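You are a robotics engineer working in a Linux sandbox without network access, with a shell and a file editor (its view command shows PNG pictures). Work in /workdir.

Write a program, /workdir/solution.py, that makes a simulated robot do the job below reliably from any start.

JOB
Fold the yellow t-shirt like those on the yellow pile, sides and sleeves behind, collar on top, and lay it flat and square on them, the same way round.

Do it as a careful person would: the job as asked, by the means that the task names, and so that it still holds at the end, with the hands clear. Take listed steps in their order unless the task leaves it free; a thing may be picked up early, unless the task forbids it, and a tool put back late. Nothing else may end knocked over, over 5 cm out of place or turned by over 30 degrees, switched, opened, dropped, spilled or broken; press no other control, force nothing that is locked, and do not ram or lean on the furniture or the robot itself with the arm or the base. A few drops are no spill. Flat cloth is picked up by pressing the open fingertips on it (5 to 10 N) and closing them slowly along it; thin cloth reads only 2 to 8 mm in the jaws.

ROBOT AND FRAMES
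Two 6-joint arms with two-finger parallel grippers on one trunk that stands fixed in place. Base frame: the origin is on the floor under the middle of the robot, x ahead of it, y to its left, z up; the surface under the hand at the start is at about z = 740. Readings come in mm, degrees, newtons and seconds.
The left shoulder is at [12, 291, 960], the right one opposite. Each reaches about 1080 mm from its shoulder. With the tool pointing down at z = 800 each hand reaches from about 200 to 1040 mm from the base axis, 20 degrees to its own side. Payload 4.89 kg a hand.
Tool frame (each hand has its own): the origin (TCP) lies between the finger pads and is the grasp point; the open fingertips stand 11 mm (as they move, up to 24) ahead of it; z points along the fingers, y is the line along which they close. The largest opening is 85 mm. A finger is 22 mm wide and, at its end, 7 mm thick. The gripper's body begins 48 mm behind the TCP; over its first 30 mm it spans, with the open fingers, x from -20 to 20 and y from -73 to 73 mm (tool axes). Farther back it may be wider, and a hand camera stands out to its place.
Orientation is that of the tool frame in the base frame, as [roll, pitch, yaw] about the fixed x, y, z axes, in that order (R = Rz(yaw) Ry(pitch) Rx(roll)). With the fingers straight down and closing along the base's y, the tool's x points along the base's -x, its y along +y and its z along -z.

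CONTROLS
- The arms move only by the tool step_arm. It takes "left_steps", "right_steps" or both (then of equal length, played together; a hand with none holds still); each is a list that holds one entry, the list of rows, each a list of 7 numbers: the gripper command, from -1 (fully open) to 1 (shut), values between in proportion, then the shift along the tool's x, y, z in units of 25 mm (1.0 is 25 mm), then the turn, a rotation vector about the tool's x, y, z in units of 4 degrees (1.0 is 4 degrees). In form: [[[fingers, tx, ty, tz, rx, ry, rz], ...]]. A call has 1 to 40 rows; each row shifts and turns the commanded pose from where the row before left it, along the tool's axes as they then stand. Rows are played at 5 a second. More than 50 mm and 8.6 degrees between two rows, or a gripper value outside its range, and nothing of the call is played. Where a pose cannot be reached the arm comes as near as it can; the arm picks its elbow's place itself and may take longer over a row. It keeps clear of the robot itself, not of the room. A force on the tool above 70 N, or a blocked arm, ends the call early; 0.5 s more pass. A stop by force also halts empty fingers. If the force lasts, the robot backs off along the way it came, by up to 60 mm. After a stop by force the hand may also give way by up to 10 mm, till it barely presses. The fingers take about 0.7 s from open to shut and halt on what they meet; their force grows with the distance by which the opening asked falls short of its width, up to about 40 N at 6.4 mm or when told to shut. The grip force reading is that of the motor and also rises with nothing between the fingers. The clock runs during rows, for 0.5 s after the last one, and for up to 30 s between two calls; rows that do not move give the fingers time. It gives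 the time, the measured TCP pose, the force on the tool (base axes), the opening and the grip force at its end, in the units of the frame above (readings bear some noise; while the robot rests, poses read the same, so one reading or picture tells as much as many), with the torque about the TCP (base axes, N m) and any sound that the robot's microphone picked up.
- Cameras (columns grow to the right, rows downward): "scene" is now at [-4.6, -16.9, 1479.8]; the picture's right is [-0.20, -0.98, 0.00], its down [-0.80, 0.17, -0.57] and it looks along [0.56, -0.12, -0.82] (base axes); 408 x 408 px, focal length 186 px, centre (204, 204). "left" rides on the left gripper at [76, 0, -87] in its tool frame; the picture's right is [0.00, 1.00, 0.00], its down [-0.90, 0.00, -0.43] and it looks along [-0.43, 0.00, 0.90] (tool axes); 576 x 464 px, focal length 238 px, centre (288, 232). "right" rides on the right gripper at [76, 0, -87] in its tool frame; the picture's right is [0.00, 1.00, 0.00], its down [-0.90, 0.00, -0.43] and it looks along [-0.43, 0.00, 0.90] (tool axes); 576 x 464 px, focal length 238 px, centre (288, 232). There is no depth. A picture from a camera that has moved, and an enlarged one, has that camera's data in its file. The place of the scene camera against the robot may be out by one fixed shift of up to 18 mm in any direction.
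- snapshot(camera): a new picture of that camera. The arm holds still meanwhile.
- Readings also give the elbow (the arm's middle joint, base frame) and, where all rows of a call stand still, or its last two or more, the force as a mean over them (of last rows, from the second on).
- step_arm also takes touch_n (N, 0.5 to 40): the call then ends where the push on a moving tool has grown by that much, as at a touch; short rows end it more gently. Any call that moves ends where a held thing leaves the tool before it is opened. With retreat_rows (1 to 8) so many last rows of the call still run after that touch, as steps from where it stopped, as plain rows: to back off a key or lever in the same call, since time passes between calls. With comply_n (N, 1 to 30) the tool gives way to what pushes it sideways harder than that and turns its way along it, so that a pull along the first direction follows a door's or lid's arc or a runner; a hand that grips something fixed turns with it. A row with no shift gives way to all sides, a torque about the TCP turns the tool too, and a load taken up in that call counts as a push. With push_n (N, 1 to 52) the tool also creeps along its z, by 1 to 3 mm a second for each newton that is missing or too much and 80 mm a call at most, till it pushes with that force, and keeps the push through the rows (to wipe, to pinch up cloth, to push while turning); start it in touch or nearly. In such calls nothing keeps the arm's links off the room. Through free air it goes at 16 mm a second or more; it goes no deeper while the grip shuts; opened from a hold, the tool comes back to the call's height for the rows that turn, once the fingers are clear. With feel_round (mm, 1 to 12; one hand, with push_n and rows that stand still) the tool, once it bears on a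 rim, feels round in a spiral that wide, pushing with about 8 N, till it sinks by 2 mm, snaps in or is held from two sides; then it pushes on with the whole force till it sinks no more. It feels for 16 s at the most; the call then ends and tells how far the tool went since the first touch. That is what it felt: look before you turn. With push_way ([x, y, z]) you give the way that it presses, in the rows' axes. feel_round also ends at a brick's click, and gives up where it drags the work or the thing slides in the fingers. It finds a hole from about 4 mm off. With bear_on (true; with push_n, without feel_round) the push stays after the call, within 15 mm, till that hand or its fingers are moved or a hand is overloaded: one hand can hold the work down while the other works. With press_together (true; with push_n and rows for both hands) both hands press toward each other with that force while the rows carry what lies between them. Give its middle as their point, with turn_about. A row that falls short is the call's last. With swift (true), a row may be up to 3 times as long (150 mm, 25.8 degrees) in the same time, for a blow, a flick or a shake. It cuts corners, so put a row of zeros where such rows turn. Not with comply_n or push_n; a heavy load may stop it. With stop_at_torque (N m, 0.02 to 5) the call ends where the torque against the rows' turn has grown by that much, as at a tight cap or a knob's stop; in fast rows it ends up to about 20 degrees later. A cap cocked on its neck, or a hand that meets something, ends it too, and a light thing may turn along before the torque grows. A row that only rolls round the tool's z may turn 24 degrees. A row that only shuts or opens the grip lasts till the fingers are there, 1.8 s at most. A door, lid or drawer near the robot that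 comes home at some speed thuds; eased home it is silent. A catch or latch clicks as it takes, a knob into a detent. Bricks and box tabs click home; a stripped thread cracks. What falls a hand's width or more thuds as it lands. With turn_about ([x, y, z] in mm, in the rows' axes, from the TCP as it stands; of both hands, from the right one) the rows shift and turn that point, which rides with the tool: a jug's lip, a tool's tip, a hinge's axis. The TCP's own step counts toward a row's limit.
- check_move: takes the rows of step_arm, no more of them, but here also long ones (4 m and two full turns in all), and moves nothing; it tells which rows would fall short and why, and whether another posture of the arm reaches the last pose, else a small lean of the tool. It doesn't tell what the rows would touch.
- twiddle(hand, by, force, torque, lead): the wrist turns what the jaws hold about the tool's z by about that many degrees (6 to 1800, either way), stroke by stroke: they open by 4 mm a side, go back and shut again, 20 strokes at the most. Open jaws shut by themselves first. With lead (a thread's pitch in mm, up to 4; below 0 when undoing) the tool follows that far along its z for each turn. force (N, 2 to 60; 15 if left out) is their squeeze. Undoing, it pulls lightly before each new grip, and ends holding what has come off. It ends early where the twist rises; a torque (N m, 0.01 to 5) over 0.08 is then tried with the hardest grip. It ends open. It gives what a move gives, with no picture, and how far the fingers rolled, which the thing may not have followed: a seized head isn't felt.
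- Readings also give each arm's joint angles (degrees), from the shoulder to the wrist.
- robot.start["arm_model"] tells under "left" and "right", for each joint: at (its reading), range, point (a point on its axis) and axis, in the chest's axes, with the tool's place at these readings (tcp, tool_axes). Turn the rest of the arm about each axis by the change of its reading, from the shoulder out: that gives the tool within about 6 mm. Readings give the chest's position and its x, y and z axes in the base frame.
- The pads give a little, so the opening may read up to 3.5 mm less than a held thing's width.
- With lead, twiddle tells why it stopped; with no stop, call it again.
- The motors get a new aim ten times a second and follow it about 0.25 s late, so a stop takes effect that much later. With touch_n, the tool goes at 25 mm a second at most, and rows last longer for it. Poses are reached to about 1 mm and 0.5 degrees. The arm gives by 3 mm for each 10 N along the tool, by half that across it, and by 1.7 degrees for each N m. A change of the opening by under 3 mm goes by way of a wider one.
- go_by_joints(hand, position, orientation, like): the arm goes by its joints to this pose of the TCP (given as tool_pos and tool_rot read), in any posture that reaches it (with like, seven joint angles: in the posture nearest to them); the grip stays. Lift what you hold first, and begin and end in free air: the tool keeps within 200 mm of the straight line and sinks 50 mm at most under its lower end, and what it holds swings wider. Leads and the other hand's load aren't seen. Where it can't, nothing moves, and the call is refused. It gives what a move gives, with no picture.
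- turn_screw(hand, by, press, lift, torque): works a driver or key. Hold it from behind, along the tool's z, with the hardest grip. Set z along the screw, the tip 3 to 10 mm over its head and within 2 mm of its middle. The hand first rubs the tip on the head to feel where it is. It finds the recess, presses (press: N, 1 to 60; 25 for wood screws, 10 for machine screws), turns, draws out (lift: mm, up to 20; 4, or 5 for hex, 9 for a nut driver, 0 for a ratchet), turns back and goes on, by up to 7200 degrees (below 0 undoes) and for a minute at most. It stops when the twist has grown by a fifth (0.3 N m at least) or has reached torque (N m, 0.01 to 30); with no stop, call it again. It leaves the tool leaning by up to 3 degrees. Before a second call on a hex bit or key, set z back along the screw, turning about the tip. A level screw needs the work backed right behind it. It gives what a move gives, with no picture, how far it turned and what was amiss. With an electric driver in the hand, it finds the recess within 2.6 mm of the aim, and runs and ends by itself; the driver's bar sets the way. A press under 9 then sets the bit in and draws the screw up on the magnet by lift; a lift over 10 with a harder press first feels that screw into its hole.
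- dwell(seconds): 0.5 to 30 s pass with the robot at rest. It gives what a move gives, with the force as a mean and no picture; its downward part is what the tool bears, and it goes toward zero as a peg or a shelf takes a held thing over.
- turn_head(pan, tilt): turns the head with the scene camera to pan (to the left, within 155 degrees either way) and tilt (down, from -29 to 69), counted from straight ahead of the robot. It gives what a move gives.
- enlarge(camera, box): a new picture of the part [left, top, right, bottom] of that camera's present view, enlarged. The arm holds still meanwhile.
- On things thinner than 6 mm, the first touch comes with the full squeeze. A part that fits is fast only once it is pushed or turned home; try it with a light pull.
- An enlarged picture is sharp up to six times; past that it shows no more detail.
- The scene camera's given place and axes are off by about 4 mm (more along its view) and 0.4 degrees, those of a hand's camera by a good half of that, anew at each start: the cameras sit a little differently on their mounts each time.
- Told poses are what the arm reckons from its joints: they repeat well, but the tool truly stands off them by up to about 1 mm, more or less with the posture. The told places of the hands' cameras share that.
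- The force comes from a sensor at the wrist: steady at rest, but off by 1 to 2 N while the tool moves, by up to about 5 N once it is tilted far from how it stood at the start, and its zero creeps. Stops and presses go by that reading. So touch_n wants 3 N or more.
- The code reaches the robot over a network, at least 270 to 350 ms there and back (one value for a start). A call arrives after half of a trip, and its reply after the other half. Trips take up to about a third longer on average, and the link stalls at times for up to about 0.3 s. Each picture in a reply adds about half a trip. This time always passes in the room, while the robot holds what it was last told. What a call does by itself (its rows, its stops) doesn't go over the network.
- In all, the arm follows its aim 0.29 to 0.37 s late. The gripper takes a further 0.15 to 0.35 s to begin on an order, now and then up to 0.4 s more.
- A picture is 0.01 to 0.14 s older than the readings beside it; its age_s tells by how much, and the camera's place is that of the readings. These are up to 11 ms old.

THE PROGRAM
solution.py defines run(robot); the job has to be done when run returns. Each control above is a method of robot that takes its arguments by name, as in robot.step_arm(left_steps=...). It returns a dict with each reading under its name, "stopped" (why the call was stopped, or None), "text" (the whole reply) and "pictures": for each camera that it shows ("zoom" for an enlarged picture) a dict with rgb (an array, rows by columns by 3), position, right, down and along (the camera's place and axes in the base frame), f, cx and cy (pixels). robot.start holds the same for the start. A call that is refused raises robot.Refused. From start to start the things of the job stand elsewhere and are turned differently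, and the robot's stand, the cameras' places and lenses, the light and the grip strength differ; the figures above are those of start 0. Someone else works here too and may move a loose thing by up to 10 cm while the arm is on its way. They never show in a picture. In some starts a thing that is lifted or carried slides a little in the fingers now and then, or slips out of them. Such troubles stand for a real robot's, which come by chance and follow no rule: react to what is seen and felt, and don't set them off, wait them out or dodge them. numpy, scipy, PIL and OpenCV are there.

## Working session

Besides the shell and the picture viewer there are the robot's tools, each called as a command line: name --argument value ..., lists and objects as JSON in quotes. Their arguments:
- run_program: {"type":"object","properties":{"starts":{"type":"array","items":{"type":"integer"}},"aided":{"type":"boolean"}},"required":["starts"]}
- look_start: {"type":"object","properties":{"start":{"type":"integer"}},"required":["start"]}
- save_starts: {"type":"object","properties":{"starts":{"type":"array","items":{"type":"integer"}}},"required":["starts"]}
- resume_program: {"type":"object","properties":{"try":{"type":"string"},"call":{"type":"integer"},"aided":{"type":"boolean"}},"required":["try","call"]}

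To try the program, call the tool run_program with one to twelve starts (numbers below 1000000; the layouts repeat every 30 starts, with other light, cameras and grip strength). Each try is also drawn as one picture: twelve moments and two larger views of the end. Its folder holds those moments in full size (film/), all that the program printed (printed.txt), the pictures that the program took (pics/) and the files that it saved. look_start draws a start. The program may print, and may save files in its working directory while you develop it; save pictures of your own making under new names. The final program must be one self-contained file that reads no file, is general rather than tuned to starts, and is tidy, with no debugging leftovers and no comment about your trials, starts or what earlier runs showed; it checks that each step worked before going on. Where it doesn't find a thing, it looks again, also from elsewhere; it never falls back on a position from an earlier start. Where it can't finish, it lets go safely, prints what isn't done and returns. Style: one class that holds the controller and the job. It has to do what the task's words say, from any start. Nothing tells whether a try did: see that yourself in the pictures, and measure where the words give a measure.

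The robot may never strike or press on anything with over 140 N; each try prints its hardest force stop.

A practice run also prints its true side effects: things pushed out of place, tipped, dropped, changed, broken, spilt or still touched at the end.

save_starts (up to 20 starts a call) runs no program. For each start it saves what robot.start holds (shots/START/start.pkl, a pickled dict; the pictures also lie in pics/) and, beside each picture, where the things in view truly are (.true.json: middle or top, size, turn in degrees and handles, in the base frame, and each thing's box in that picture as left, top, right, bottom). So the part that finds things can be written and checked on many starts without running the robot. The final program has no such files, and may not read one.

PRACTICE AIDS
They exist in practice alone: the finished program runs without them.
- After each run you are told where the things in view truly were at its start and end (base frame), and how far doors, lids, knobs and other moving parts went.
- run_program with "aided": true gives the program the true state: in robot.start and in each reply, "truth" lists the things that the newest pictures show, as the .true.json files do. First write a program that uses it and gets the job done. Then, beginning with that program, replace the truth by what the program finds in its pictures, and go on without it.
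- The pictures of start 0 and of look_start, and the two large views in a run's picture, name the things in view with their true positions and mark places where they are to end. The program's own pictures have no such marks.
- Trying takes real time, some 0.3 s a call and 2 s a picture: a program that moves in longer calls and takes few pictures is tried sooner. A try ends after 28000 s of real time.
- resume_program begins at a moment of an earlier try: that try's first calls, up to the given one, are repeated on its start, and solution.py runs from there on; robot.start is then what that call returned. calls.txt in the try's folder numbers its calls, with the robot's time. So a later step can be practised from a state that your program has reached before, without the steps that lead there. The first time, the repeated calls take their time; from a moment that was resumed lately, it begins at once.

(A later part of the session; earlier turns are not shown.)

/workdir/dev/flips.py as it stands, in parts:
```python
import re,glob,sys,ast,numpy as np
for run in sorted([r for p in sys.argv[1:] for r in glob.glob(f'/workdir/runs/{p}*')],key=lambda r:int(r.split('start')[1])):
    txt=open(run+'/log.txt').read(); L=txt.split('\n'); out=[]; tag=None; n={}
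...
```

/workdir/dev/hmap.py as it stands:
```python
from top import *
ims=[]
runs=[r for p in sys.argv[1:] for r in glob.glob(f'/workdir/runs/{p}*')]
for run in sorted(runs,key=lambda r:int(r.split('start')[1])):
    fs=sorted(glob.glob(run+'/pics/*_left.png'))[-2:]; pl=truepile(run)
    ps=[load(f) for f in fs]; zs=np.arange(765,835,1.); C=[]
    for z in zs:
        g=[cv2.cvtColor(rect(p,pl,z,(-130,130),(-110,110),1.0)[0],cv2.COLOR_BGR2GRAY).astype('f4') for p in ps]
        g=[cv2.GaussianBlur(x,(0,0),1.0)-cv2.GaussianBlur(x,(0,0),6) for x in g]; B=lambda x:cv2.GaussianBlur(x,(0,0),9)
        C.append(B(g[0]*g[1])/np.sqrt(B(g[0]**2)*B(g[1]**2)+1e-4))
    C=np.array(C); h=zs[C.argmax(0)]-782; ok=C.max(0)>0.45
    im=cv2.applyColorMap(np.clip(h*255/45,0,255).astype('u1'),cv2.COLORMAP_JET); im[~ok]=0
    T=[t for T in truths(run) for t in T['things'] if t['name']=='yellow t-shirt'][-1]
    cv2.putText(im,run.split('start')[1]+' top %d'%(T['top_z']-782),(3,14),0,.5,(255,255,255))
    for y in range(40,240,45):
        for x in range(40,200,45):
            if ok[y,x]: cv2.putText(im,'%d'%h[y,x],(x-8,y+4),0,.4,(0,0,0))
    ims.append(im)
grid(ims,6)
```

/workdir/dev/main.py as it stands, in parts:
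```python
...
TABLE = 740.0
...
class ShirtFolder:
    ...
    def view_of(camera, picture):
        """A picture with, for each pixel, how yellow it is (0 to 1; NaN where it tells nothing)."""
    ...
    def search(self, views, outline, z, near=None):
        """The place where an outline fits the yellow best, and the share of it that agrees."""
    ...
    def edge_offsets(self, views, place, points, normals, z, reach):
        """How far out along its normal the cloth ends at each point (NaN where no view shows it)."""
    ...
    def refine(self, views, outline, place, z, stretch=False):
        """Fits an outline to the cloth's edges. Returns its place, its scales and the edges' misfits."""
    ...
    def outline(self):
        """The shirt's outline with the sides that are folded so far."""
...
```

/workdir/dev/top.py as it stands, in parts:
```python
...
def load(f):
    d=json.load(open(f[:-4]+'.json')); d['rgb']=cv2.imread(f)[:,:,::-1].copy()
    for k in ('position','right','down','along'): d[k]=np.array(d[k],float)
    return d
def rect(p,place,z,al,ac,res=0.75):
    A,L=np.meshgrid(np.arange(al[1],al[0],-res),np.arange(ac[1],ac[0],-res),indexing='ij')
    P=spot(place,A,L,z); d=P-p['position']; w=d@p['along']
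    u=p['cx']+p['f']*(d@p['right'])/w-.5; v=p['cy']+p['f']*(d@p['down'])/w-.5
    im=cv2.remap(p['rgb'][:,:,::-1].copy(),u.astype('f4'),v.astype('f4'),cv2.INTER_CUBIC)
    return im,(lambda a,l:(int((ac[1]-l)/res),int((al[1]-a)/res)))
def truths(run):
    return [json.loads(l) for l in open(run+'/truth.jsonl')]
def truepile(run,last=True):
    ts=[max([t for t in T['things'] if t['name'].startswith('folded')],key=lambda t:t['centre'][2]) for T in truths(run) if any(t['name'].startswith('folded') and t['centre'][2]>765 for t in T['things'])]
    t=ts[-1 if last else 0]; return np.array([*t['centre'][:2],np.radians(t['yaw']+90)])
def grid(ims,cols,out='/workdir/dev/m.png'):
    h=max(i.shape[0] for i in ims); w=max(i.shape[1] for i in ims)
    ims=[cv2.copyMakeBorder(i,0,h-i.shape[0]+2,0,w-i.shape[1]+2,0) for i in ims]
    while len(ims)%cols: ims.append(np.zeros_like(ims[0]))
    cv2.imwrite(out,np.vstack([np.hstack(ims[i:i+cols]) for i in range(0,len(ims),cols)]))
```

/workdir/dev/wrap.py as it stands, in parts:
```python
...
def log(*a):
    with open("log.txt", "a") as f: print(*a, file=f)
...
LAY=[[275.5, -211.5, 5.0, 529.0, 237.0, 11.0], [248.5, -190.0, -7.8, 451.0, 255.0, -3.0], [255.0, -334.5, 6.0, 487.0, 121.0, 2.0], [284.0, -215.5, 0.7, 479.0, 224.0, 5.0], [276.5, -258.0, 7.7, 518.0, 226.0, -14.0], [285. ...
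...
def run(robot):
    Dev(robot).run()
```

run_program --starts '[100,101,102,103,104,105,106,107,108,109,110,111]'

```text
start 100: the program ran to its end; ended at 149 s after 75 calls; force stops 0; side effects: none; picture: runs/018_start100/film.png
truly, at the start (base frame, mm): yellow t-shirt middle [551.0, -188.0, 742.0], its own corners (two of the hem, then the upper outer ends) [[326.0, -14.0, 742.0], [314.0, -346.0, 742.0], [657.0, -444.0, 743.0], [675.0, 60.0, 743.0]], the middle of its top edge [754.0, -195.0, 742.0], 100% lying open; folded yellow t-shirt middle [615.0, 220.0, 771.0], turned -82.0 degrees; folded yellow t-shirt middle [626.0, 230.0, 750.0], turned -84.0 degrees; leaflet middle [932.0, 120.0, 873.0], turned -90.0 degrees; coffee flask middle [620.0, 428.0, 776.0], turned -90.0 degrees; grounds cup middle [707.0, 428.0, 774.0], turned -90.0 degrees; water tank middle [793.0, 428.0, 787.0], turned -90.0 degrees
truly, at the end (base frame, mm): yellow t-shirt middle [606.0, 224.0, 796.0], its own corners (two of the hem, then the upper outer ends) [[664.0, 234.0, 785.0], [654.0, 217.0, 783.0], [641.0, 263.0, 796.0], [645.0, 230.0, 794.0]], the middle of its top edge [720.0, 226.0, 783.0], 26% lying open; folded yellow t-shirt middle [615.0, 220.0, 771.0], turned -82.0 degrees; folded yellow t-shirt middle [626.0, 230.0, 750.0], turned -84.0 degrees; coffee flask middle [620.0, 428.0, 776.0], turned -90.0 degrees; grounds cup middle [707.0, 428.0, 774.0], turned -90.0 degrees; water tank middle [793.0, 428.0, 787.0], turned -90.0 degrees; leaflet middle [932.0, 120.0, 873.0], turned -90.0 degrees; drip needle middle [530.0, 477.0, 792.0], turned 90.0 degrees; leaflet middle [932.0, -330.0, 873.0], turned -90.0 degrees; mesh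 filter middle [697.0, 515.0, 770.0], turned 90.0 degrees; drip needle middle [530.0, 533.0, 792.0], turned 90.0 degrees; cork funnel middle [610.0, 515.0, 748.0], turned 90.0 degrees; tank lid middle [783.0, 515.0, 748.0], turned 90.0 degrees

start 101: the program ran to its end; ended at 167 s after 72 calls; force stops 0; side effects: none; picture: runs/018_start101/film.png
truly, at the start (base frame, mm): yellow t-shirt middle [548.0, -302.0, 742.0], its own corners (two of the hem, then the upper outer ends) [[289.0, -182.0, 742.0], [352.0, -509.0, 742.0], [709.0, -528.0, 743.0], [613.0, -32.0, 743.0]], the middle of its top edge [747.0, -263.0, 742.0], 100% lying open; folded yellow t-shirt middle [594.0, 131.0, 771.0], turned -96.0 degrees; folded yellow t-shirt middle [604.0, 129.0, 750.0], turned -98.0 degrees; leaflet middle [932.0, 20.0, 873.0], turned -90.0 degrees; coffee flask middle [620.0, 328.0, 776.0], turned -90.0 degrees
truly, at the end (base frame, mm): yellow t-shirt middle [586.0, 129.0, 795.0], its own corners (two of the hem, then the upper outer ends) [[667.0, 127.0, 792.0], [655.0, 69.0, 784.0], [639.0, 183.0, 797.0], [619.0, 94.0, 800.0]], the middle of its top edge [699.0, 104.0, 783.0], 28% lying open; folded yellow t-shirt middle [595.0, 131.0, 771.0], turned -96.0 degrees; folded yellow t-shirt middle [604.0, 129.0, 750.0], turned -98.0 degrees; coffee flask middle [620.0, 328.0, 776.0], turned -90.0 degrees; grounds cup middle [707.0, 328.0, 774.0], turned -90.0 degrees; drip needle middle [530.0, 377.0, 792.0], turned 90.0 degrees; water tank middle [793.0, 328.0, 787.0], turned -90.0 degrees; leaflet middle [932.0, 20.0, 873.0], turned -90.0 degrees; drip needle middle [530.0, 433.0, 792.0], turned 90.0 degrees; mesh filter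 middle [697.0, 415.0, 770.0], turned 90.0 degrees; cork funnel middle [610.0, 415.0, 748.0], turned 90.0 degrees; tank lid middle [783.0, 415.0, 748.0], turned 90.0 degrees

start 102: the program ran to its end; ended at 142 s after 69 calls; force stops 0; side effects: none; picture: runs/018_start102/film.png
truly, at the start (base frame, mm): yellow t-shirt middle [502.0, -225.0, 742.0], its own corners (two of the hem, then the upper outer ends) [[261.0, -73.0, 742.0], [281.0, -406.0, 742.0], [632.0, -470.0, 743.0], [601.0, 33.0, 743.0]], the middle of its top edge [705.0, -213.0, 742.0], 100% lying open; leaflet middle [882.0, 120.0, 873.0], turned -90.0 degrees; folded yellow t-shirt middle [580.0, 234.0, 771.0], turned -78.0 degrees; folded yellow t-shirt middle [591.0, 246.0, 750.0], turned -80.0 degrees; grounds cup middle [657.0, 428.0, 774.0], turned -90.0 degrees
truly, at the end (base frame, mm): yellow t-shirt middle [570.0, 235.0, 795.0], its own corners (two of the hem, then the upper outer ends) [[639.0, 255.0, 783.0], [658.0, 232.0, 787.0], [594.0, 295.0, 794.0], [605.0, 230.0, 795.0]], the middle of its top edge [683.0, 258.0, 783.0], 26% lying open; folded yellow t-shirt middle [580.0, 234.0, 771.0], turned -78.0 degrees; folded yellow t-shirt middle [591.0, 246.0, 750.0], turned -80.0 degrees; grounds cup middle [657.0, 428.0, 774.0], turned -90.0 degrees; coffee flask middle [570.0, 428.0, 776.0], turned -90.0 degrees; water tank middle [743.0, 428.0, 787.0], turned -90.0 degrees; leaflet middle [882.0, 120.0, 873.0], turned -90.0 degrees; drip needle middle [480.0, 477.0, 792.0], turned 90.0 degrees; leaflet middle [882.0, -330.0, 873.0], turned -90.0 degrees; mesh filter middle [647.0, 515.0, 770.0], turned 90.0 degrees; drip needle middle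 [480.0, 533.0, 792.0], turned 90.0 degrees; cork funnel middle [560.0, 515.0, 748.0], turned 90.0 degrees; tank lid middle [733.0, 515.0, 748.0], turned 90.0 degrees

start 103: the program ran to its end; ended at 148 s after 75 calls; force stops 0; side effects: none; picture: runs/018_start103/film.png
truly, at the start (base frame, mm): yellow t-shirt middle [490.0, -221.0, 742.0], its own corners (two of the hem, then the upper outer ends) [[302.0, -7.0, 742.0], [227.0, -331.0, 742.0], [545.0, -493.0, 743.0], [659.0, -1.0, 743.0]], the middle of its top edge [688.0, -267.0, 742.0], 100% lying open; folded yellow t-shirt middle [630.0, 224.0, 771.0], turned -87.0 degrees; folded yellow t-shirt middle [641.0, 230.0, 750.0], turned -89.0 degrees; leaflet middle [882.0, 120.0, 873.0], turned -90.0 degrees; coffee flask middle [570.0, 428.0, 776.0], turned -90.0 degrees; grounds cup middle [657.0, 428.0, 774.0], turned -90.0 degrees; water tank middle [743.0, 428.0, 787.0], turned -90.0 degrees
truly, at the end (base frame, mm): yellow t-shirt middle [619.0, 227.0, 796.0], its own corners (two of the hem, then the upper outer ends) [[672.0, 229.0, 783.0], [696.0, 222.0, 788.0], [663.0, 270.0, 801.0], [661.0, 175.0, 794.0]], the middle of its top edge [735.0, 231.0, 783.0], 27% lying open; folded yellow t-shirt middle [630.0, 224.0, 771.0], turned -87.0 degrees; folded yellow t-shirt middle [641.0, 230.0, 750.0], turned -89.0 degrees; leaflet middle [882.0, 120.0, 873.0], turned -90.0 degrees; water tank middle [743.0, 428.0, 787.0], turned -90.0 degrees; grounds cup middle [657.0, 428.0, 774.0], turned -90.0 degrees; coffee flask middle [570.0, 428.0, 776.0], turned -90.0 degrees; leaflet middle [882.0, -330.0, 873.0], turned -90.0 degrees; drip needle middle [480.0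, 477.0, 792.0], turned 90.0 degrees; mesh filter middle [647.0, 515.0, 770.0], turned 90.0 degrees; tank lid middle [733.0, 515.0, 748.0], turned 90.0 degrees; cork funnel middle [560.0, 515.0, 748.0], turned 90.0 degrees; drip needle middle [480.0, 533.0, 792.0], turned 90.0 degrees

start 104: the program ran to its end; ended at 136 s after 72 calls; force stops 0; side effects: none; picture: runs/018_start104/film.png
truly, at the start (base frame, mm): yellow t-shirt middle [451.0, -169.0, 742.0], its own corners (two of the hem, then the upper outer ends) [[224.0, 4.0, 742.0], [215.0, -329.0, 742.0], [559.0, -425.0, 743.0], [573.0, 80.0, 743.0]], the middle of its top edge [654.0, -175.0, 742.0], 100% lying open; leaflet middle [882.0, 120.0, 873.0], turned -90.0 degrees; folded yellow t-shirt middle [544.0, 245.0, 771.0], turned -95.0 degrees; folded yellow t-shirt middle [554.0, 244.0, 750.0], turned -98.0 degrees
truly, at the end (base frame, mm): yellow t-shirt middle [534.0, 251.0, 796.0], its own corners (two of the hem, then the upper outer ends) [[584.0, 245.0, 784.0], [598.0, 226.0, 786.0], [588.0, 287.0, 800.0], [570.0, 209.0, 794.0]], the middle of its top edge [656.0, 231.0, 783.0], 27% lying open; folded yellow t-shirt middle [544.0, 245.0, 771.0], turned -95.0 degrees; folded yellow t-shirt middle [554.0, 244.0, 750.0], turned -98.0 degrees; coffee flask middle [570.0, 428.0, 776.0], turned -90.0 degrees; grounds cup middle [657.0, 428.0, 774.0], turned -90.0 degrees; drip needle middle [480.0, 477.0, 792.0], turned 90.0 degrees; water tank middle [743.0, 428.0, 787.0], turned -90.0 degrees; leaflet middle [882.0, 120.0, 873.0], turned -90.0 degrees; drip needle middle [480.0, 533.0, 792.0], turned 90.0 degrees; mesh filter middle [647.0, 515.0,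 770.0], turned 90.0 degrees; cork funnel middle [560.0, 515.0, 748.0], turned 90.0 degrees; tank lid middle [733.0, 515.0, 748.0], turned 90.0 degrees

start 105: the program ran to its end; ended at 138 s after 69 calls; force stops 0; side effects: none; picture: runs/018_start105/film.png
truly, at the start (base frame, mm): yellow t-shirt middle [512.0, -214.0, 742.0], its own corners (two of the hem, then the upper outer ends) [[303.0, -20.0, 742.0], [262.0, -350.0, 742.0], [595.0, -478.0, 743.0], [657.0, 22.0, 743.0]], the middle of its top edge [713.0, -239.0, 742.0], 100% lying open; folded yellow t-shirt middle [573.0, 238.0, 771.0], turned -117.0 degrees; folded yellow t-shirt middle [582.0, 242.0, 750.0], turned -119.0 degrees; leaflet middle [882.0, 120.0, 873.0], turned -90.0 degrees
truly, at the end (base frame, mm): yellow t-shirt middle [568.0, 243.0, 795.0], its own corners (two of the hem, then the upper outer ends) [[625.0, 223.0, 783.0], [619.0, 183.0, 795.0], [641.0, 264.0, 800.0], [601.0, 178.0, 792.0]], the middle of its top edge [672.0, 197.0, 783.0], 27% lying open; folded yellow t-shirt middle [573.0, 238.0, 771.0], turned -117.0 degrees; folded yellow t-shirt middle [582.0, 242.0, 750.0], turned -119.0 degrees; coffee flask middle [570.0, 428.0, 776.0], turned -90.0 degrees; grounds cup middle [657.0, 428.0, 774.0], turned -90.0 degrees; leaflet middle [882.0, 120.0, 873.0], turned -90.0 degrees; water tank middle [743.0, 428.0, 787.0], turned -90.0 degrees; drip needle middle [480.0, 477.0, 792.0], turned 90.0 degrees; mesh filter middle [647.0, 515.0, 770.0], turned 90.0 degrees; cork funnel middle [560.0, 515.0, 748.0], turned 90.0 degrees; tank lid middle [733.0, 515.0, 748.0], turned 90.0 degrees

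start 106: the program ran to its end; ended at 149 s after 75 calls; force stops 0; side effects: none; picture: runs/018_start106/film.png
truly, at the start (base frame, mm): yellow t-shirt middle [463.0, -179.0, 742.0], its own corners (two of the hem, then the upper outer ends) [[213.0, -43.0, 742.0], [254.0, -373.0, 742.0], [608.0, -415.0, 743.0], [546.0, 85.0, 743.0]], the middle of its top edge [664.0, -154.0, 742.0], 100% lying open; folded yellow t-shirt middle [493.0, 218.0, 771.0], turned -95.0 degrees; folded yellow t-shirt middle [503.0, 217.0, 750.0], turned -97.0 degrees; leaflet middle [882.0, 120.0, 873.0], turned -90.0 degrees; leaflet middle [882.0, -330.0, 873.0], turned -90.0 degrees
truly, at the end (base frame, mm): yellow t-shirt middle [481.0, 221.0, 795.0], its own corners (two of the hem, then the upper outer ends) [[551.0, 216.0, 784.0], [543.0, 188.0, 788.0], [520.0, 271.0, 795.0], [510.0, 205.0, 791.0]], the middle of its top edge [598.0, 205.0, 783.0], 26% lying open; folded yellow t-shirt middle [493.0, 218.0, 771.0], turned -95.0 degrees; folded yellow t-shirt middle [503.0, 217.0, 750.0], turned -97.0 degrees; coffee flask middle [570.0, 428.0, 776.0], turned -90.0 degrees; drip needle middle [480.0, 477.0, 792.0], turned 90.0 degrees; grounds cup middle [657.0, 428.0, 774.0], turned -90.0 degrees; water tank middle [743.0, 428.0, 787.0], turned -90.0 degrees; drip needle middle [480.0, 533.0, 792.0], turned 90.0 degrees; leaflet middle [882.0, 120.0, 873.0], turned -90.0 degrees; cork funnel middle [560.0, 515.0, 748.0], turned 90.0 degrees; mesh filter middle [647.0, 515.0, 770.0], turned 90.0 degrees

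start 107: the program ran to its end; ended at 147 s after 72 calls; force stops 0; side effects: none; picture: runs/018_start107/film.png
truly, at the start (base frame, mm): yellow t-shirt middle [494.0, -220.0, 742.0], its own corners (two of the hem, then the upper outer ends) [[244.0, -84.0, 742.0], [285.0, -414.0, 742.0], [639.0, -456.0, 743.0], [576.0, 44.0, 742.0]], the middle of its top edge [695.0, -195.0, 742.0], 100% lying open; folded yellow t-shirt middle [576.0, 243.0, 771.0], turned -87.0 degrees; folded yellow t-shirt middle [587.0, 249.0, 750.0], turned -89.0 degrees; leaflet middle [882.0, 120.0, 873.0], turned -90.0 degrees
truly, at the end (base frame, mm): yellow t-shirt middle [572.0, 243.0, 795.0], its own corners (two of the hem, then the upper outer ends) [[650.0, 255.0, 784.0], [638.0, 229.0, 793.0], [604.0, 283.0, 797.0], [614.0, 201.0, 792.0]], the middle of its top edge [691.0, 241.0, 783.0], 27% lying open; folded yellow t-shirt middle [576.0, 243.0, 771.0], turned -87.0 degrees; folded yellow t-shirt middle [587.0, 249.0, 750.0], turned -89.0 degrees; coffee flask middle [570.0, 428.0, 776.0], turned -90.0 degrees; grounds cup middle [657.0, 428.0, 774.0], turned -90.0 degrees; water tank middle [743.0, 428.0, 787.0], turned -90.0 degrees; leaflet middle [882.0, 120.0, 873.0], turned -90.0 degrees; drip needle middle [480.0, 477.0, 792.0], turned 90.0 degrees; mesh filter middle [647.0, 515.0, 770.0], turned 90.0 degrees; drip needle middle [480.0, 533.0, 792.0], turned 90.0 degrees; cork funnel middle [560.0, 515.0, 748.0], turned 90.0 degrees; tank lid middle [733.0, 515.0, 748.0], turned 90.0 degrees; leaflet middle [882.0, -330.0, 873.0], turned -90.0 degrees

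start 108: the program ran to its end; ended at 139 s after 69 calls; force stops 0; side effects: none; picture: runs/018_start108/film.png
truly, at the start (base frame, mm): yellow t-shirt middle [564.0, -216.0, 742.0], its own corners (two of the hem, then the upper outer ends) [[327.0, -57.0, 742.0], [338.0, -389.0, 742.0], [687.0, -464.0, 743.0], [671.0, 40.0, 743.0]], the middle of its top edge [767.0, -209.0, 742.0], 100% lying open; folded yellow t-shirt middle [656.0, 227.0, 771.0], turned -114.0 degrees; folded yellow t-shirt middle [665.0, 232.0, 750.0], turned -116.0 degrees; leaflet middle [932.0, 120.0, 873.0], turned -90.0 degrees
truly, at the end (base frame, mm): yellow t-shirt middle [641.0, 228.0, 795.0], its own corners (two of the hem, then the upper outer ends) [[699.0, 200.0, 783.0], [688.0, 191.0, 784.0], [711.0, 253.0, 803.0], [691.0, 173.0, 796.0]], the middle of its top edge [743.0, 173.0, 783.0], 29% lying open; folded yellow t-shirt middle [656.0, 227.0, 771.0], turned -114.0 degrees; folded yellow t-shirt middle [665.0, 232.0, 750.0], turned -116.0 degrees; leaflet middle [932.0, 120.0, 873.0], turned -90.0 degrees; grounds cup middle [707.0, 428.0, 774.0], turned -90.0 degrees; water tank middle [793.0, 428.0, 787.0], turned -90.0 degrees; coffee flask middle [620.0, 428.0, 776.0], turned -90.0 degrees; drip needle middle [530.0, 477.0, 792.0], turned 90.0 degrees; mesh filter middle [697.0, 515.0, 770.0], turned 90.0 degrees; cork funnel middle [610.0, 515.0, 748.0], turned 90.0 degrees; drip needle middle [530.0, 533.0, 792.0], turned 90.0 degrees; tank lid middle [783.0, 515.0, 748.0], turned 90.0 degrees

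start 109: the program ran to its end; ended at 150 s after 75 calls; force stops 0; side effects: none; picture: runs/018_start109/film.png
truly, at the start (base frame, mm): yellow t-shirt middle [486.0, -189.0, 742.0], its own corners (two of the hem, then the upper outer ends) [[235.0, -54.0, 742.0], [278.0, -384.0, 742.0], [633.0, -424.0, 743.0], [567.0, 76.0, 743.0]], the middle of its top edge [687.0, -163.0, 742.0], 100% lying open; folded yellow t-shirt middle [493.0, 228.0, 771.0], turned -93.0 degrees; folded yellow t-shirt middle [503.0, 228.0, 750.0], turned -96.0 degrees; leaflet middle [882.0, 120.0, 873.0], turned -90.0 degrees
truly, at the end (base frame, mm): yellow t-shirt middle [490.0, 226.0, 794.0], its own corners (two of the hem, then the upper outer ends) [[578.0, 224.0, 787.0], [572.0, 204.0, 795.0], [523.0, 274.0, 794.0], [527.0, 224.0, 794.0]], the middle of its top edge [600.0, 220.0, 783.0], 26% lying open; folded yellow t-shirt middle [493.0, 228.0, 771.0], turned -93.0 degrees; folded yellow t-shirt middle [503.0, 228.0, 750.0], turned -96.0 degrees; coffee flask middle [570.0, 428.0, 776.0], turned -90.0 degrees; drip needle middle [480.0, 477.0, 792.0], turned 90.0 degrees; grounds cup middle [657.0, 428.0, 774.0], turned -90.0 degrees; water tank middle [743.0, 428.0, 787.0], turned -90.0 degrees; drip needle middle [480.0, 533.0, 792.0], turned 90.0 degrees; cork funnel middle [560.0, 515.0, 748.0], turned 90.0 degrees; leaflet middle [882.0, 120.0, 873.0], turned -90.0 degrees; mesh filter middle [647.0, 515.0, 770.0], turned 90.0 degrees

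start 110: the program ran to its end; ended at 142 s after 72 calls; force stops 0; side effects: none; picture: runs/018_start110/film.png
truly, at the start (base frame, mm): yellow t-shirt middle [467.0, -198.0, 742.0], its own corners (two of the hem, then the upper outer ends) [[239.0, -27.0, 742.0], [232.0, -360.0, 742.0], [577.0, -453.0, 743.0], [587.0, 52.0, 743.0]], the middle of its top edge [670.0, -202.0, 742.0], 100% lying open; folded yellow t-shirt middle [553.0, 229.0, 771.0], turned -88.0 degrees; folded yellow t-shirt middle [563.0, 233.0, 750.0], turned -91.0 degrees; leaflet middle [882.0, 120.0, 873.0], turned -90.0 degrees
truly, at the end (base frame, mm): yellow t-shirt middle [540.0, 227.0, 794.0], its own corners (two of the hem, then the upper outer ends) [[613.0, 228.0, 783.0], [622.0, 210.0, 791.0], [592.0, 287.0, 799.0], [586.0, 173.0, 793.0]], the middle of its top edge [657.0, 239.0, 783.0], 27% lying open; folded yellow t-shirt middle [553.0, 229.0, 771.0], turned -88.0 degrees; folded yellow t-shirt middle [563.0, 233.0, 750.0], turned -91.0 degrees; coffee flask middle [570.0, 428.0, 776.0], turned -90.0 degrees; grounds cup middle [657.0, 428.0, 774.0], turned -90.0 degrees; water tank middle [743.0, 428.0, 787.0], turned -90.0 degrees; drip needle middle [480.0, 477.0, 792.0], turned 90.0 degrees; leaflet middle [882.0, 120.0, 873.0], turned -90.0 degrees; drip needle middle [480.0, 533.0, 792.0], turned 90.0 degrees; mesh filter middle [647.0, 515.0, 770.0], turned 90.0 degrees; cork funnel middle [560.0, 515.0, 748.0], turned 90.0 degrees; tank lid middle [733.0, 515.0, 748.0], turned 90.0 degrees

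start 111: the program ran to its end; ended at 140 s after 69 calls; force stops 0; side effects: none; picture: runs/018_start111/film.png
truly, at the start (base frame, mm): yellow t-shirt middle [558.0, -188.0, 742.0], its own corners (two of the hem, then the upper outer ends) [[352.0, 9.0, 742.0], [306.0, -321.0, 742.0], [637.0, -454.0, 743.0], [706.0, 46.0, 743.0]], the middle of its top edge [759.0, -216.0, 742.0], 100% lying open; folded yellow t-shirt middle [657.0, 260.0, 771.0], turned -94.0 degrees; folded yellow t-shirt middle [667.0, 259.0, 750.0], turned -97.0 degrees; leaflet middle [932.0, 120.0, 873.0], turned -90.0 degrees; coffee flask middle [620.0, 428.0, 776.0], turned -90.0 degrees; grounds cup middle [707.0, 428.0, 774.0], turned -90.0 degrees; water tank middle [793.0, 428.0, 787.0], turned -90.0 degrees
truly, at the end (base frame, mm): yellow t-shirt middle [650.0, 261.0, 795.0], its own corners (two of the hem, then the upper outer ends) [[720.0, 269.0, 784.0], [733.0, 242.0, 794.0], [689.0, 311.0, 797.0], [702.0, 246.0, 794.0]], the middle of its top edge [764.0, 244.0, 787.0], 26% lying open; folded yellow t-shirt middle [657.0, 260.0, 771.0], turned -94.0 degrees; folded yellow t-shirt middle [667.0, 259.0, 750.0], turned -97.0 degrees; water tank middle [793.0, 428.0, 787.0], turned -90.0 degrees; grounds cup middle [707.0, 428.0, 774.0], turned -90.0 degrees; coffee flask middle [620.0, 428.0, 776.0], turned -90.0 degrees; leaflet middle [932.0, 120.0, 873.0], turned -90.0 degrees; drip needle middle [530.0, 477.0, 792.0], turned 90.0 degrees; mesh filter middle [697.0, 515.0, 770.0], turned 90.0 degrees; tank lid middle [783.0, 515.0, 748.0], turned 90.0 degrees; cork funnel middle [610.0, 515.0, 748.0], turned 90.0 degrees; drip needle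 middle [530.0, 533.0, 792.0], turned 90.0 degrees
```

```bash
cd /workdir/dev && python3 - <<'EOF'
import re
s=open('top.py').read()
if 'LAY=' not in s:
    lay=re.search(r'^LAY=.*$',open('wrap.py').read(),re.M).group(0)
    s=s.replace("def truepile(run,last=True):\n","%s\ndef truepile(run,last=True):\n    if not os.path.exists(run+'/truth.jsonl'):\n        L=LAY[int(run.split('start')[1])%%30]; return np.array([L[3],L[4],np.radians(L[5])])\n"%lay)
    open('top.py','w').write(s)
s=open('ends.py').read()
s=s.replace("T=[t for T in truths(run) for t in T['things'] if t['name']=='yellow t-shirt'][-1]","T=[t for T in truths(run) for t in T['things'] if t['name']=='yellow t-shirt'][-1] if os.path.exists(run+'/truth.jsonl') else {'top_z':782}")
open('ends.py','w').write(s)
s=open('hmap.py').read()
s=s.replace("T=[t for T in truths(run) for t in T['things'] if t['name']=='yellow t-shirt'][-1]","T=[t for T in truths(run) for t in T['things'] if t['name']=='yellow t-shirt'][-1] if os.path.exists(run+'/truth.jsonl') else {'top_z':782}")
open('hmap.py','w').write(s)
EOF
python3 ends.py 018; cd ..; grep -h -E "^(SHIRT|CLOSED|PILE|LIFTED|CARRIED)" runs/018_start101/log.txt | cut -c1-150; grep -c STOP runs/018_start*/log.txt; grep -h STOP runs/018_start*/log.txt | sed 's/.*STOP//' | sed 's/row [0-9]*//' | sort | uniq -c
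```

```text
018_start102 v 0 along -113 118 across: fold (92, -82) mid (92, -85) shoulder (92, -86) top 0
018_start105 v 0 along -111 121 across: fold (95, -81) mid (94, -88) shoulder (96, -90) top 0
018_start108 v 0 along -126 114 across: fold (85, -100) mid (93, -106) shoulder (97, -107) top 0
018_start111 v 0 along -113 116 across: fold (84, -93) mid (88, -94) shoulder (89, -92) top 0
018_start100 v 1 along -111 123 across: fold (91, -83) mid (92, -84) shoulder (93, -83) top 0
018_start103 v 1 along -118 119 across: fold (88, -82) mid (92, -84) shoulder (96, -85) top 0
018_start106 v 1 along -115 119 across: fold (89, -86) mid (91, -92) shoulder (91, -89) top 0
018_start109 v 1 along -104 117 across: fold (84, -87) mid (84, -89) shoulder (84, -91) top 0
018_start101 v 2 along -114 117 across: fold (85, -92) mid (84, -102) shoulder (85, -102) top 0
018_start104 v 2 along -119 127 across: fold (95, -81) mid (97, -83) shoulder (98, -83) top 0
018_start107 v 2 along -108 122 across: fold (88, -88) mid (87, -90) shoulder (90, -90) top 0
018_start110 v 2 along -120 118 across: fold (87, -86) mid (88, -94) shoulder (93, -94) top 0
PILE t5.1 [587.54 130.36  -0.09] 0.797 779.0 [213.6  183.55] 184 [1.66 6.06]
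SHIRT t9.9 [ 321.79 -346.73    0.19] 0.672 146 [1.37 2.37] 4.631
CLOSED t30.8 [4. 4.]
LIFTED t34.2 110.0 [3.5 4. ]
SHIRT t44.5 [ 301.54 -231.51    0.21] 0.67 126 [1.17 2.74] 15.214
CLOSED t69.5 [3.3 3.3]
LIFTED t73.4 30.0 [3.3 3.3]
SHIRT t87.7 [ 303.74 -268.11    0.21] 0.907 145 [3.49 7.09] 8.884
CLOSED t101.7 [7.3 8.4]
LIFTED t104.7 [7.3 7.9]
CARRIED t109.0 0 [7.3 7.9]
runs/018_start100/log.txt:1
runs/018_start101/log.txt:2
runs/018_start102/log.txt:2
runs/018_start103/log.txt:2
runs/018_start104/log.txt:2
runs/018_start105/log.txt:2
runs/018_start106/log.txt:2
runs/018_start107/log.txt:2
runs/018_start108/log.txt:2
runs/018_start109/log.txt:2
runs/018_start110/log.txt:2
runs/018_start111/log.txt:2
     12  stopped in  (left hand): the force on the tool changed by as much as was asked 
     11  stopped in  (right hand): the force on the tool changed by as much as was asked 
```

View /workdir/dev/m.png

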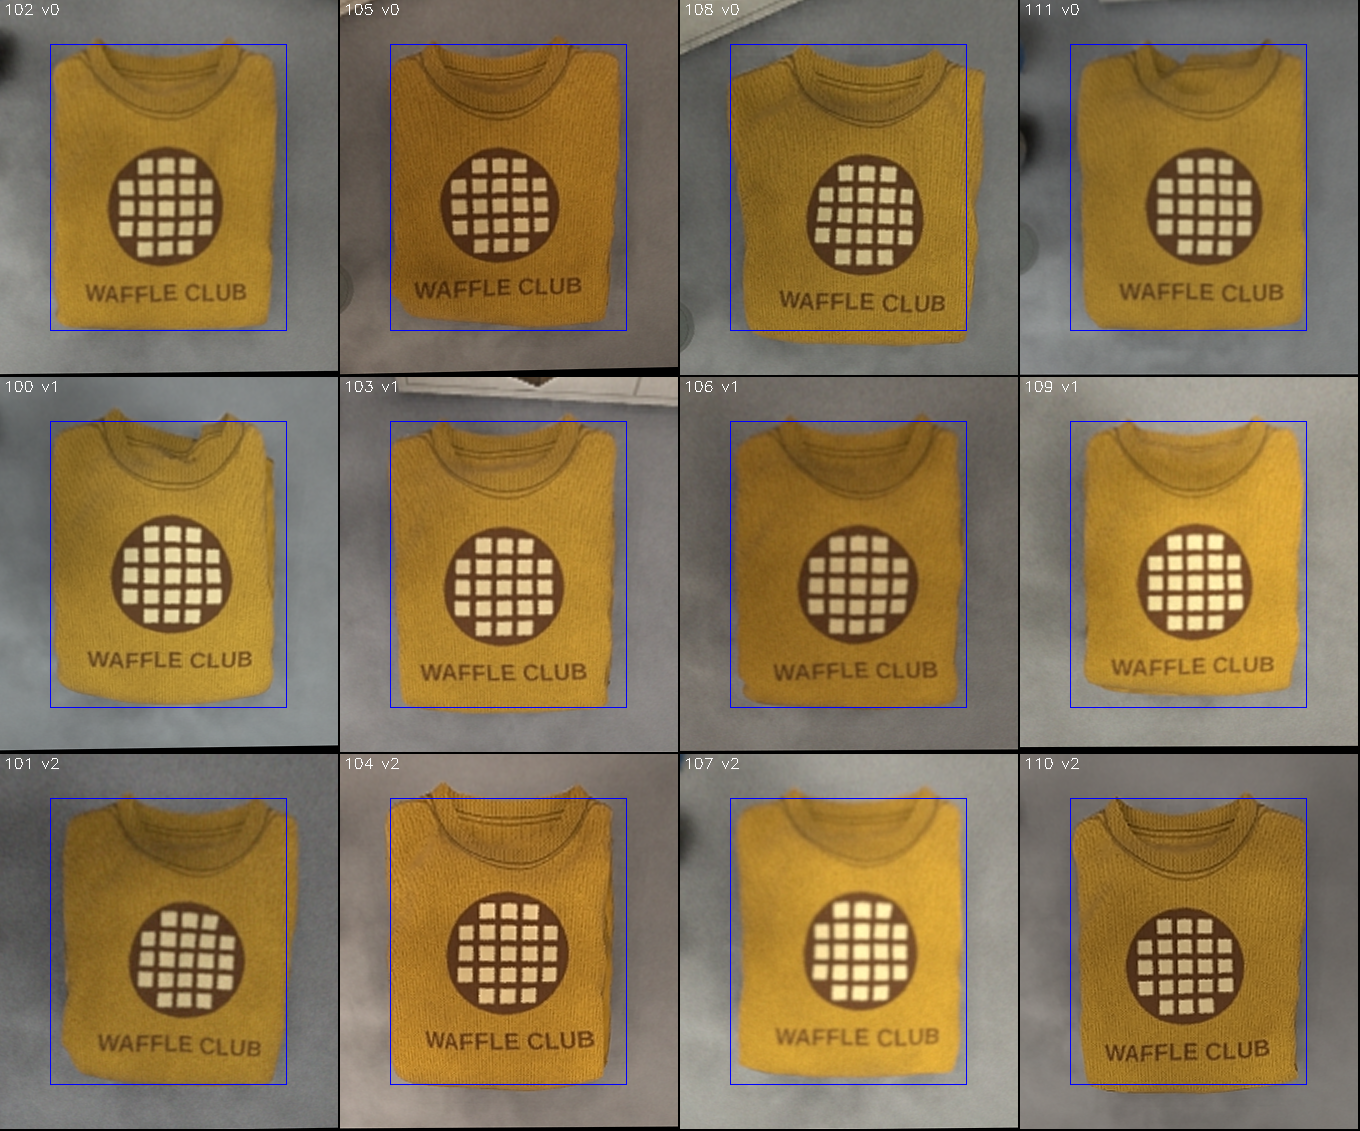

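```bash
cd /workdir/dev; python3 hmap.py 018; cd ..; grep -E "^   \.(8|9|1[0-9]) " runs/018_start101/log.txt | cut -c1-170; grep -h -E "^(SHIRT|CLOSED|PILE|LIFTED|CARRIED)" runs/018_start108/log.txt | cut -c1-150
```

```text
   .8 t13.2 n5  | l [ 327 -264  784] Fz-1 w30.4 g0 | r [ 703 -184  784] Fz0 w29.7 g0  
   .9 t15.5 n5 {'touch_n': 6} | l [ 326 -264  766] Fz2 w30.4 g0 | r [ 703 -184  766] Fz1 w29.9 g0 STOP stopped in row 5 (right hand): the force on the tool changed by as 
   .10 t17.3 n4 {'push_n': 7} | l [ 326 -264  766] Fz7 w30.8 g1 | r [ 703 -184  766] Fz6 w29.9 g0  
   .13 t30.8 n5 {'push_n': 6} | l [ 326 -264  767] Fz6 w4.0 g28 | r [ 704 -184  766] Fz6 w4.0 g14  
   .14 t34.2 n12  | l [ 341 -341  925] Fz-0 w3.5 g27 | r [ 719 -263  926] Fz-1 w4.0 g14  
   .15 t38.8 n18  | l [ 305 -156  773] Fz1 w2.9 g43 | r [682 -76 773] Fz0 w4.0 g14  
   .16 t40.7 n2  | l [ 305 -156  773] Fz0 w29.9 g0 | r [682 -76 773] Fz0 w29.9 g0  
   .17 t42.5 n4  | l [ 306 -156  886] Fz-1 w29.9 g0 | r [683 -76 887] Fz-1 w29.9 g0  
   .18 t44.5 n5  | l [ 330 -286  935] Fz0 w29.9 g0 | r [ 709 -215  935] Fz-0 w29.9 g0  
PILE t5.3 [646.07 229.51  -0.4 ] 0.843 788.0 [213.19 183.22] 184 [1.58 6.21]
SHIRT t9.9 [ 333.1  -227.17    0.05] 0.692 145 [3.5  5.76] 4.616
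CLOSED t21.7 [3.2 3.2]
LIFTED t25.0 110.0 [3.2 3.2]
SHIRT t35.2 [ 325.45 -100.06    0.01] 0.655 124 [ 2.59 11.46] 17.391
CLOSED t47.0 [3.6 4. ]
LIFTED t51.6 30.0 [3.6 3.2]
SHIRT t65.8 [ 319.49 -135.65    0.04] 0.891 147 [3.7  9.75] 8.49
CLOSED t81.2 [7.2 9.2]
LIFTED t85.0 [6.8 8.4]
CARRIED t89.1 0 [6.8 8.4]
```

View /workdir/dev/m.png

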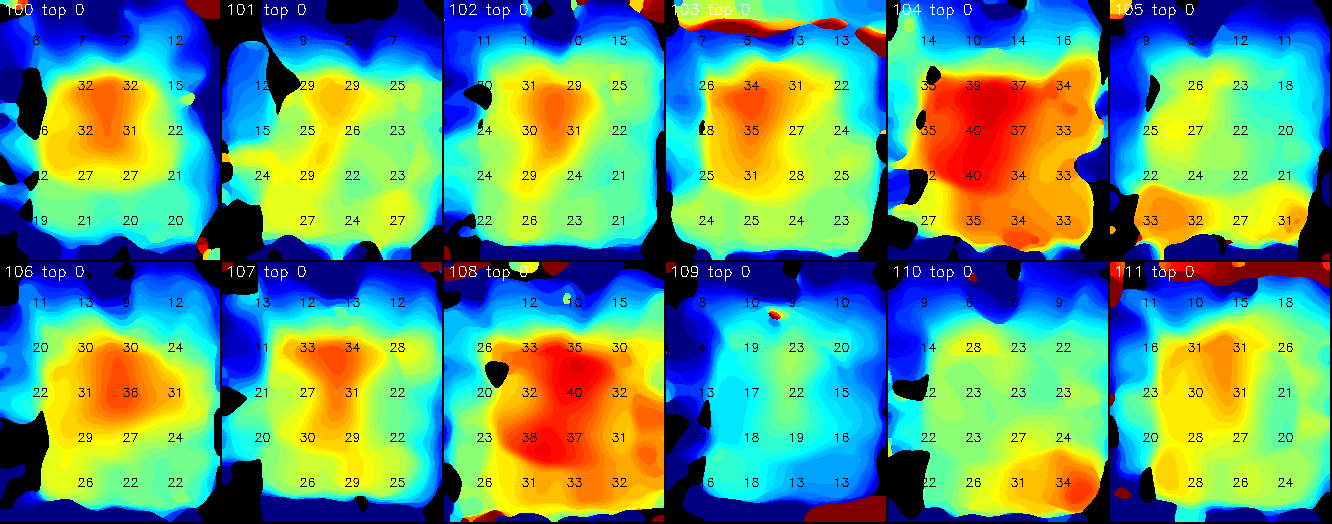

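```bash
cd /workdir/dev && cat > strips.py <<'EOF'
"""strips.py RUN...: rectified hover views after fold 1 and of the strip, with edge profiles"""
from top import *
import re
ims=[]
runs=[r for p in sys.argv[1:] for r in glob.glob(f'/workdir/runs/{p}*')]
for run in sorted(runs,key=lambda r:int(r.split('start')[1])):
    L=[l for l in open(run+'/log.txt') if l.startswith('SHIRT')]
    pl=np.array(re.search(r'\[(.*?)\]',L[-1]).group(1).split(),float)
    rs=sorted(glob.glob(run+'/pics/*_right.png')); ls=sorted(glob.glob(run+'/pics/*_left.png'))
    r=rs[5]; l=[f for f in ls if f<r][-1]
    vs=[ShirtFolder.view_of(h,load(f)) for h,f in (('left',l),('right',r))]
    f=ShirtFolder.__new__(ShirtFolder); f.pile_size=(214,184); f.folded={1,-1}
    pl,_,_=f.refine(vs,f.outline(),pl,TABLE+7)
    al=np.array([15.,60,110,160,219,280,330,370,405]); out=[]
    for h,side in enumerate((1,-1)):
        pts=np.column_stack([al,al*0+84*side]); n=np.tile([0.,side],(len(al),1))
        out.append(84+f.edge_offsets(vs,pl,pts,n,TABLE+8,30)[h])
    print(run.split('/')[-1],*[' '.join('%3.0f'%x for x in o)+' |' for o in out])
    a=rect(load(l),pl,748,(-30,470),(0,130),1.3)[0]; b=rect(load(r),pl,748,(-30,470),(-130,0),1.3)[0]
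    im=np.hstack([a,b]); cv2.putText(im,run.split('start')[1],(3,14),0,.5,(255,255,255)); ims.append(im)
grid(ims,6)
EOF
python3 strips.py 018
```

```text
018_start100  80  81  82  85  87  84  85  87  87 |  81  82  83  84  83  81  81  80  80 |
018_start101  89  89  89  89  89  87  87  88  89 |  88  86  86  86  86  84  85  83  83 |
018_start102  88  88  90  91  90  87  89  92  93 |  85  86  85  85  85  85  87  85  86 |
018_start103  80  82  82  82  83  83  84  85  85 |  80  81  81  81  81  77  77  76  77 |
018_start104  72  74  78  81  84  83  84  85  84 |  82  81  79  79  80  79  80  80  81 |
018_start105  82  84  84  85  84  84  85  88  88 |  83  84  83  83  83  83  83  82  82 |
018_start106  86  86  88  88  87  84  84  85  82 |  84  85  86  85  84  81  81  80  80 |
018_start107  84  85  86  86  87  85  85  85  88 |  85  85  85  85  84  82  81  80  80 |
018_start108  83  85  88  90  89  87  89  90  93 |  83  86  86  88  90  92  93  93  94 |
018_start109  85  83  85  85  85  83  86  88  87 |  87  83  84  84  84  82  83  82  81 |
018_start110  80  82  83  83  84  82  84  84  87 |  80  81  81  81  81  81  82  81  82 |
018_start111  87  88  88  88  88  87  88  91  92 |  85  86  86  87  87  86  86  84  84 |
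```

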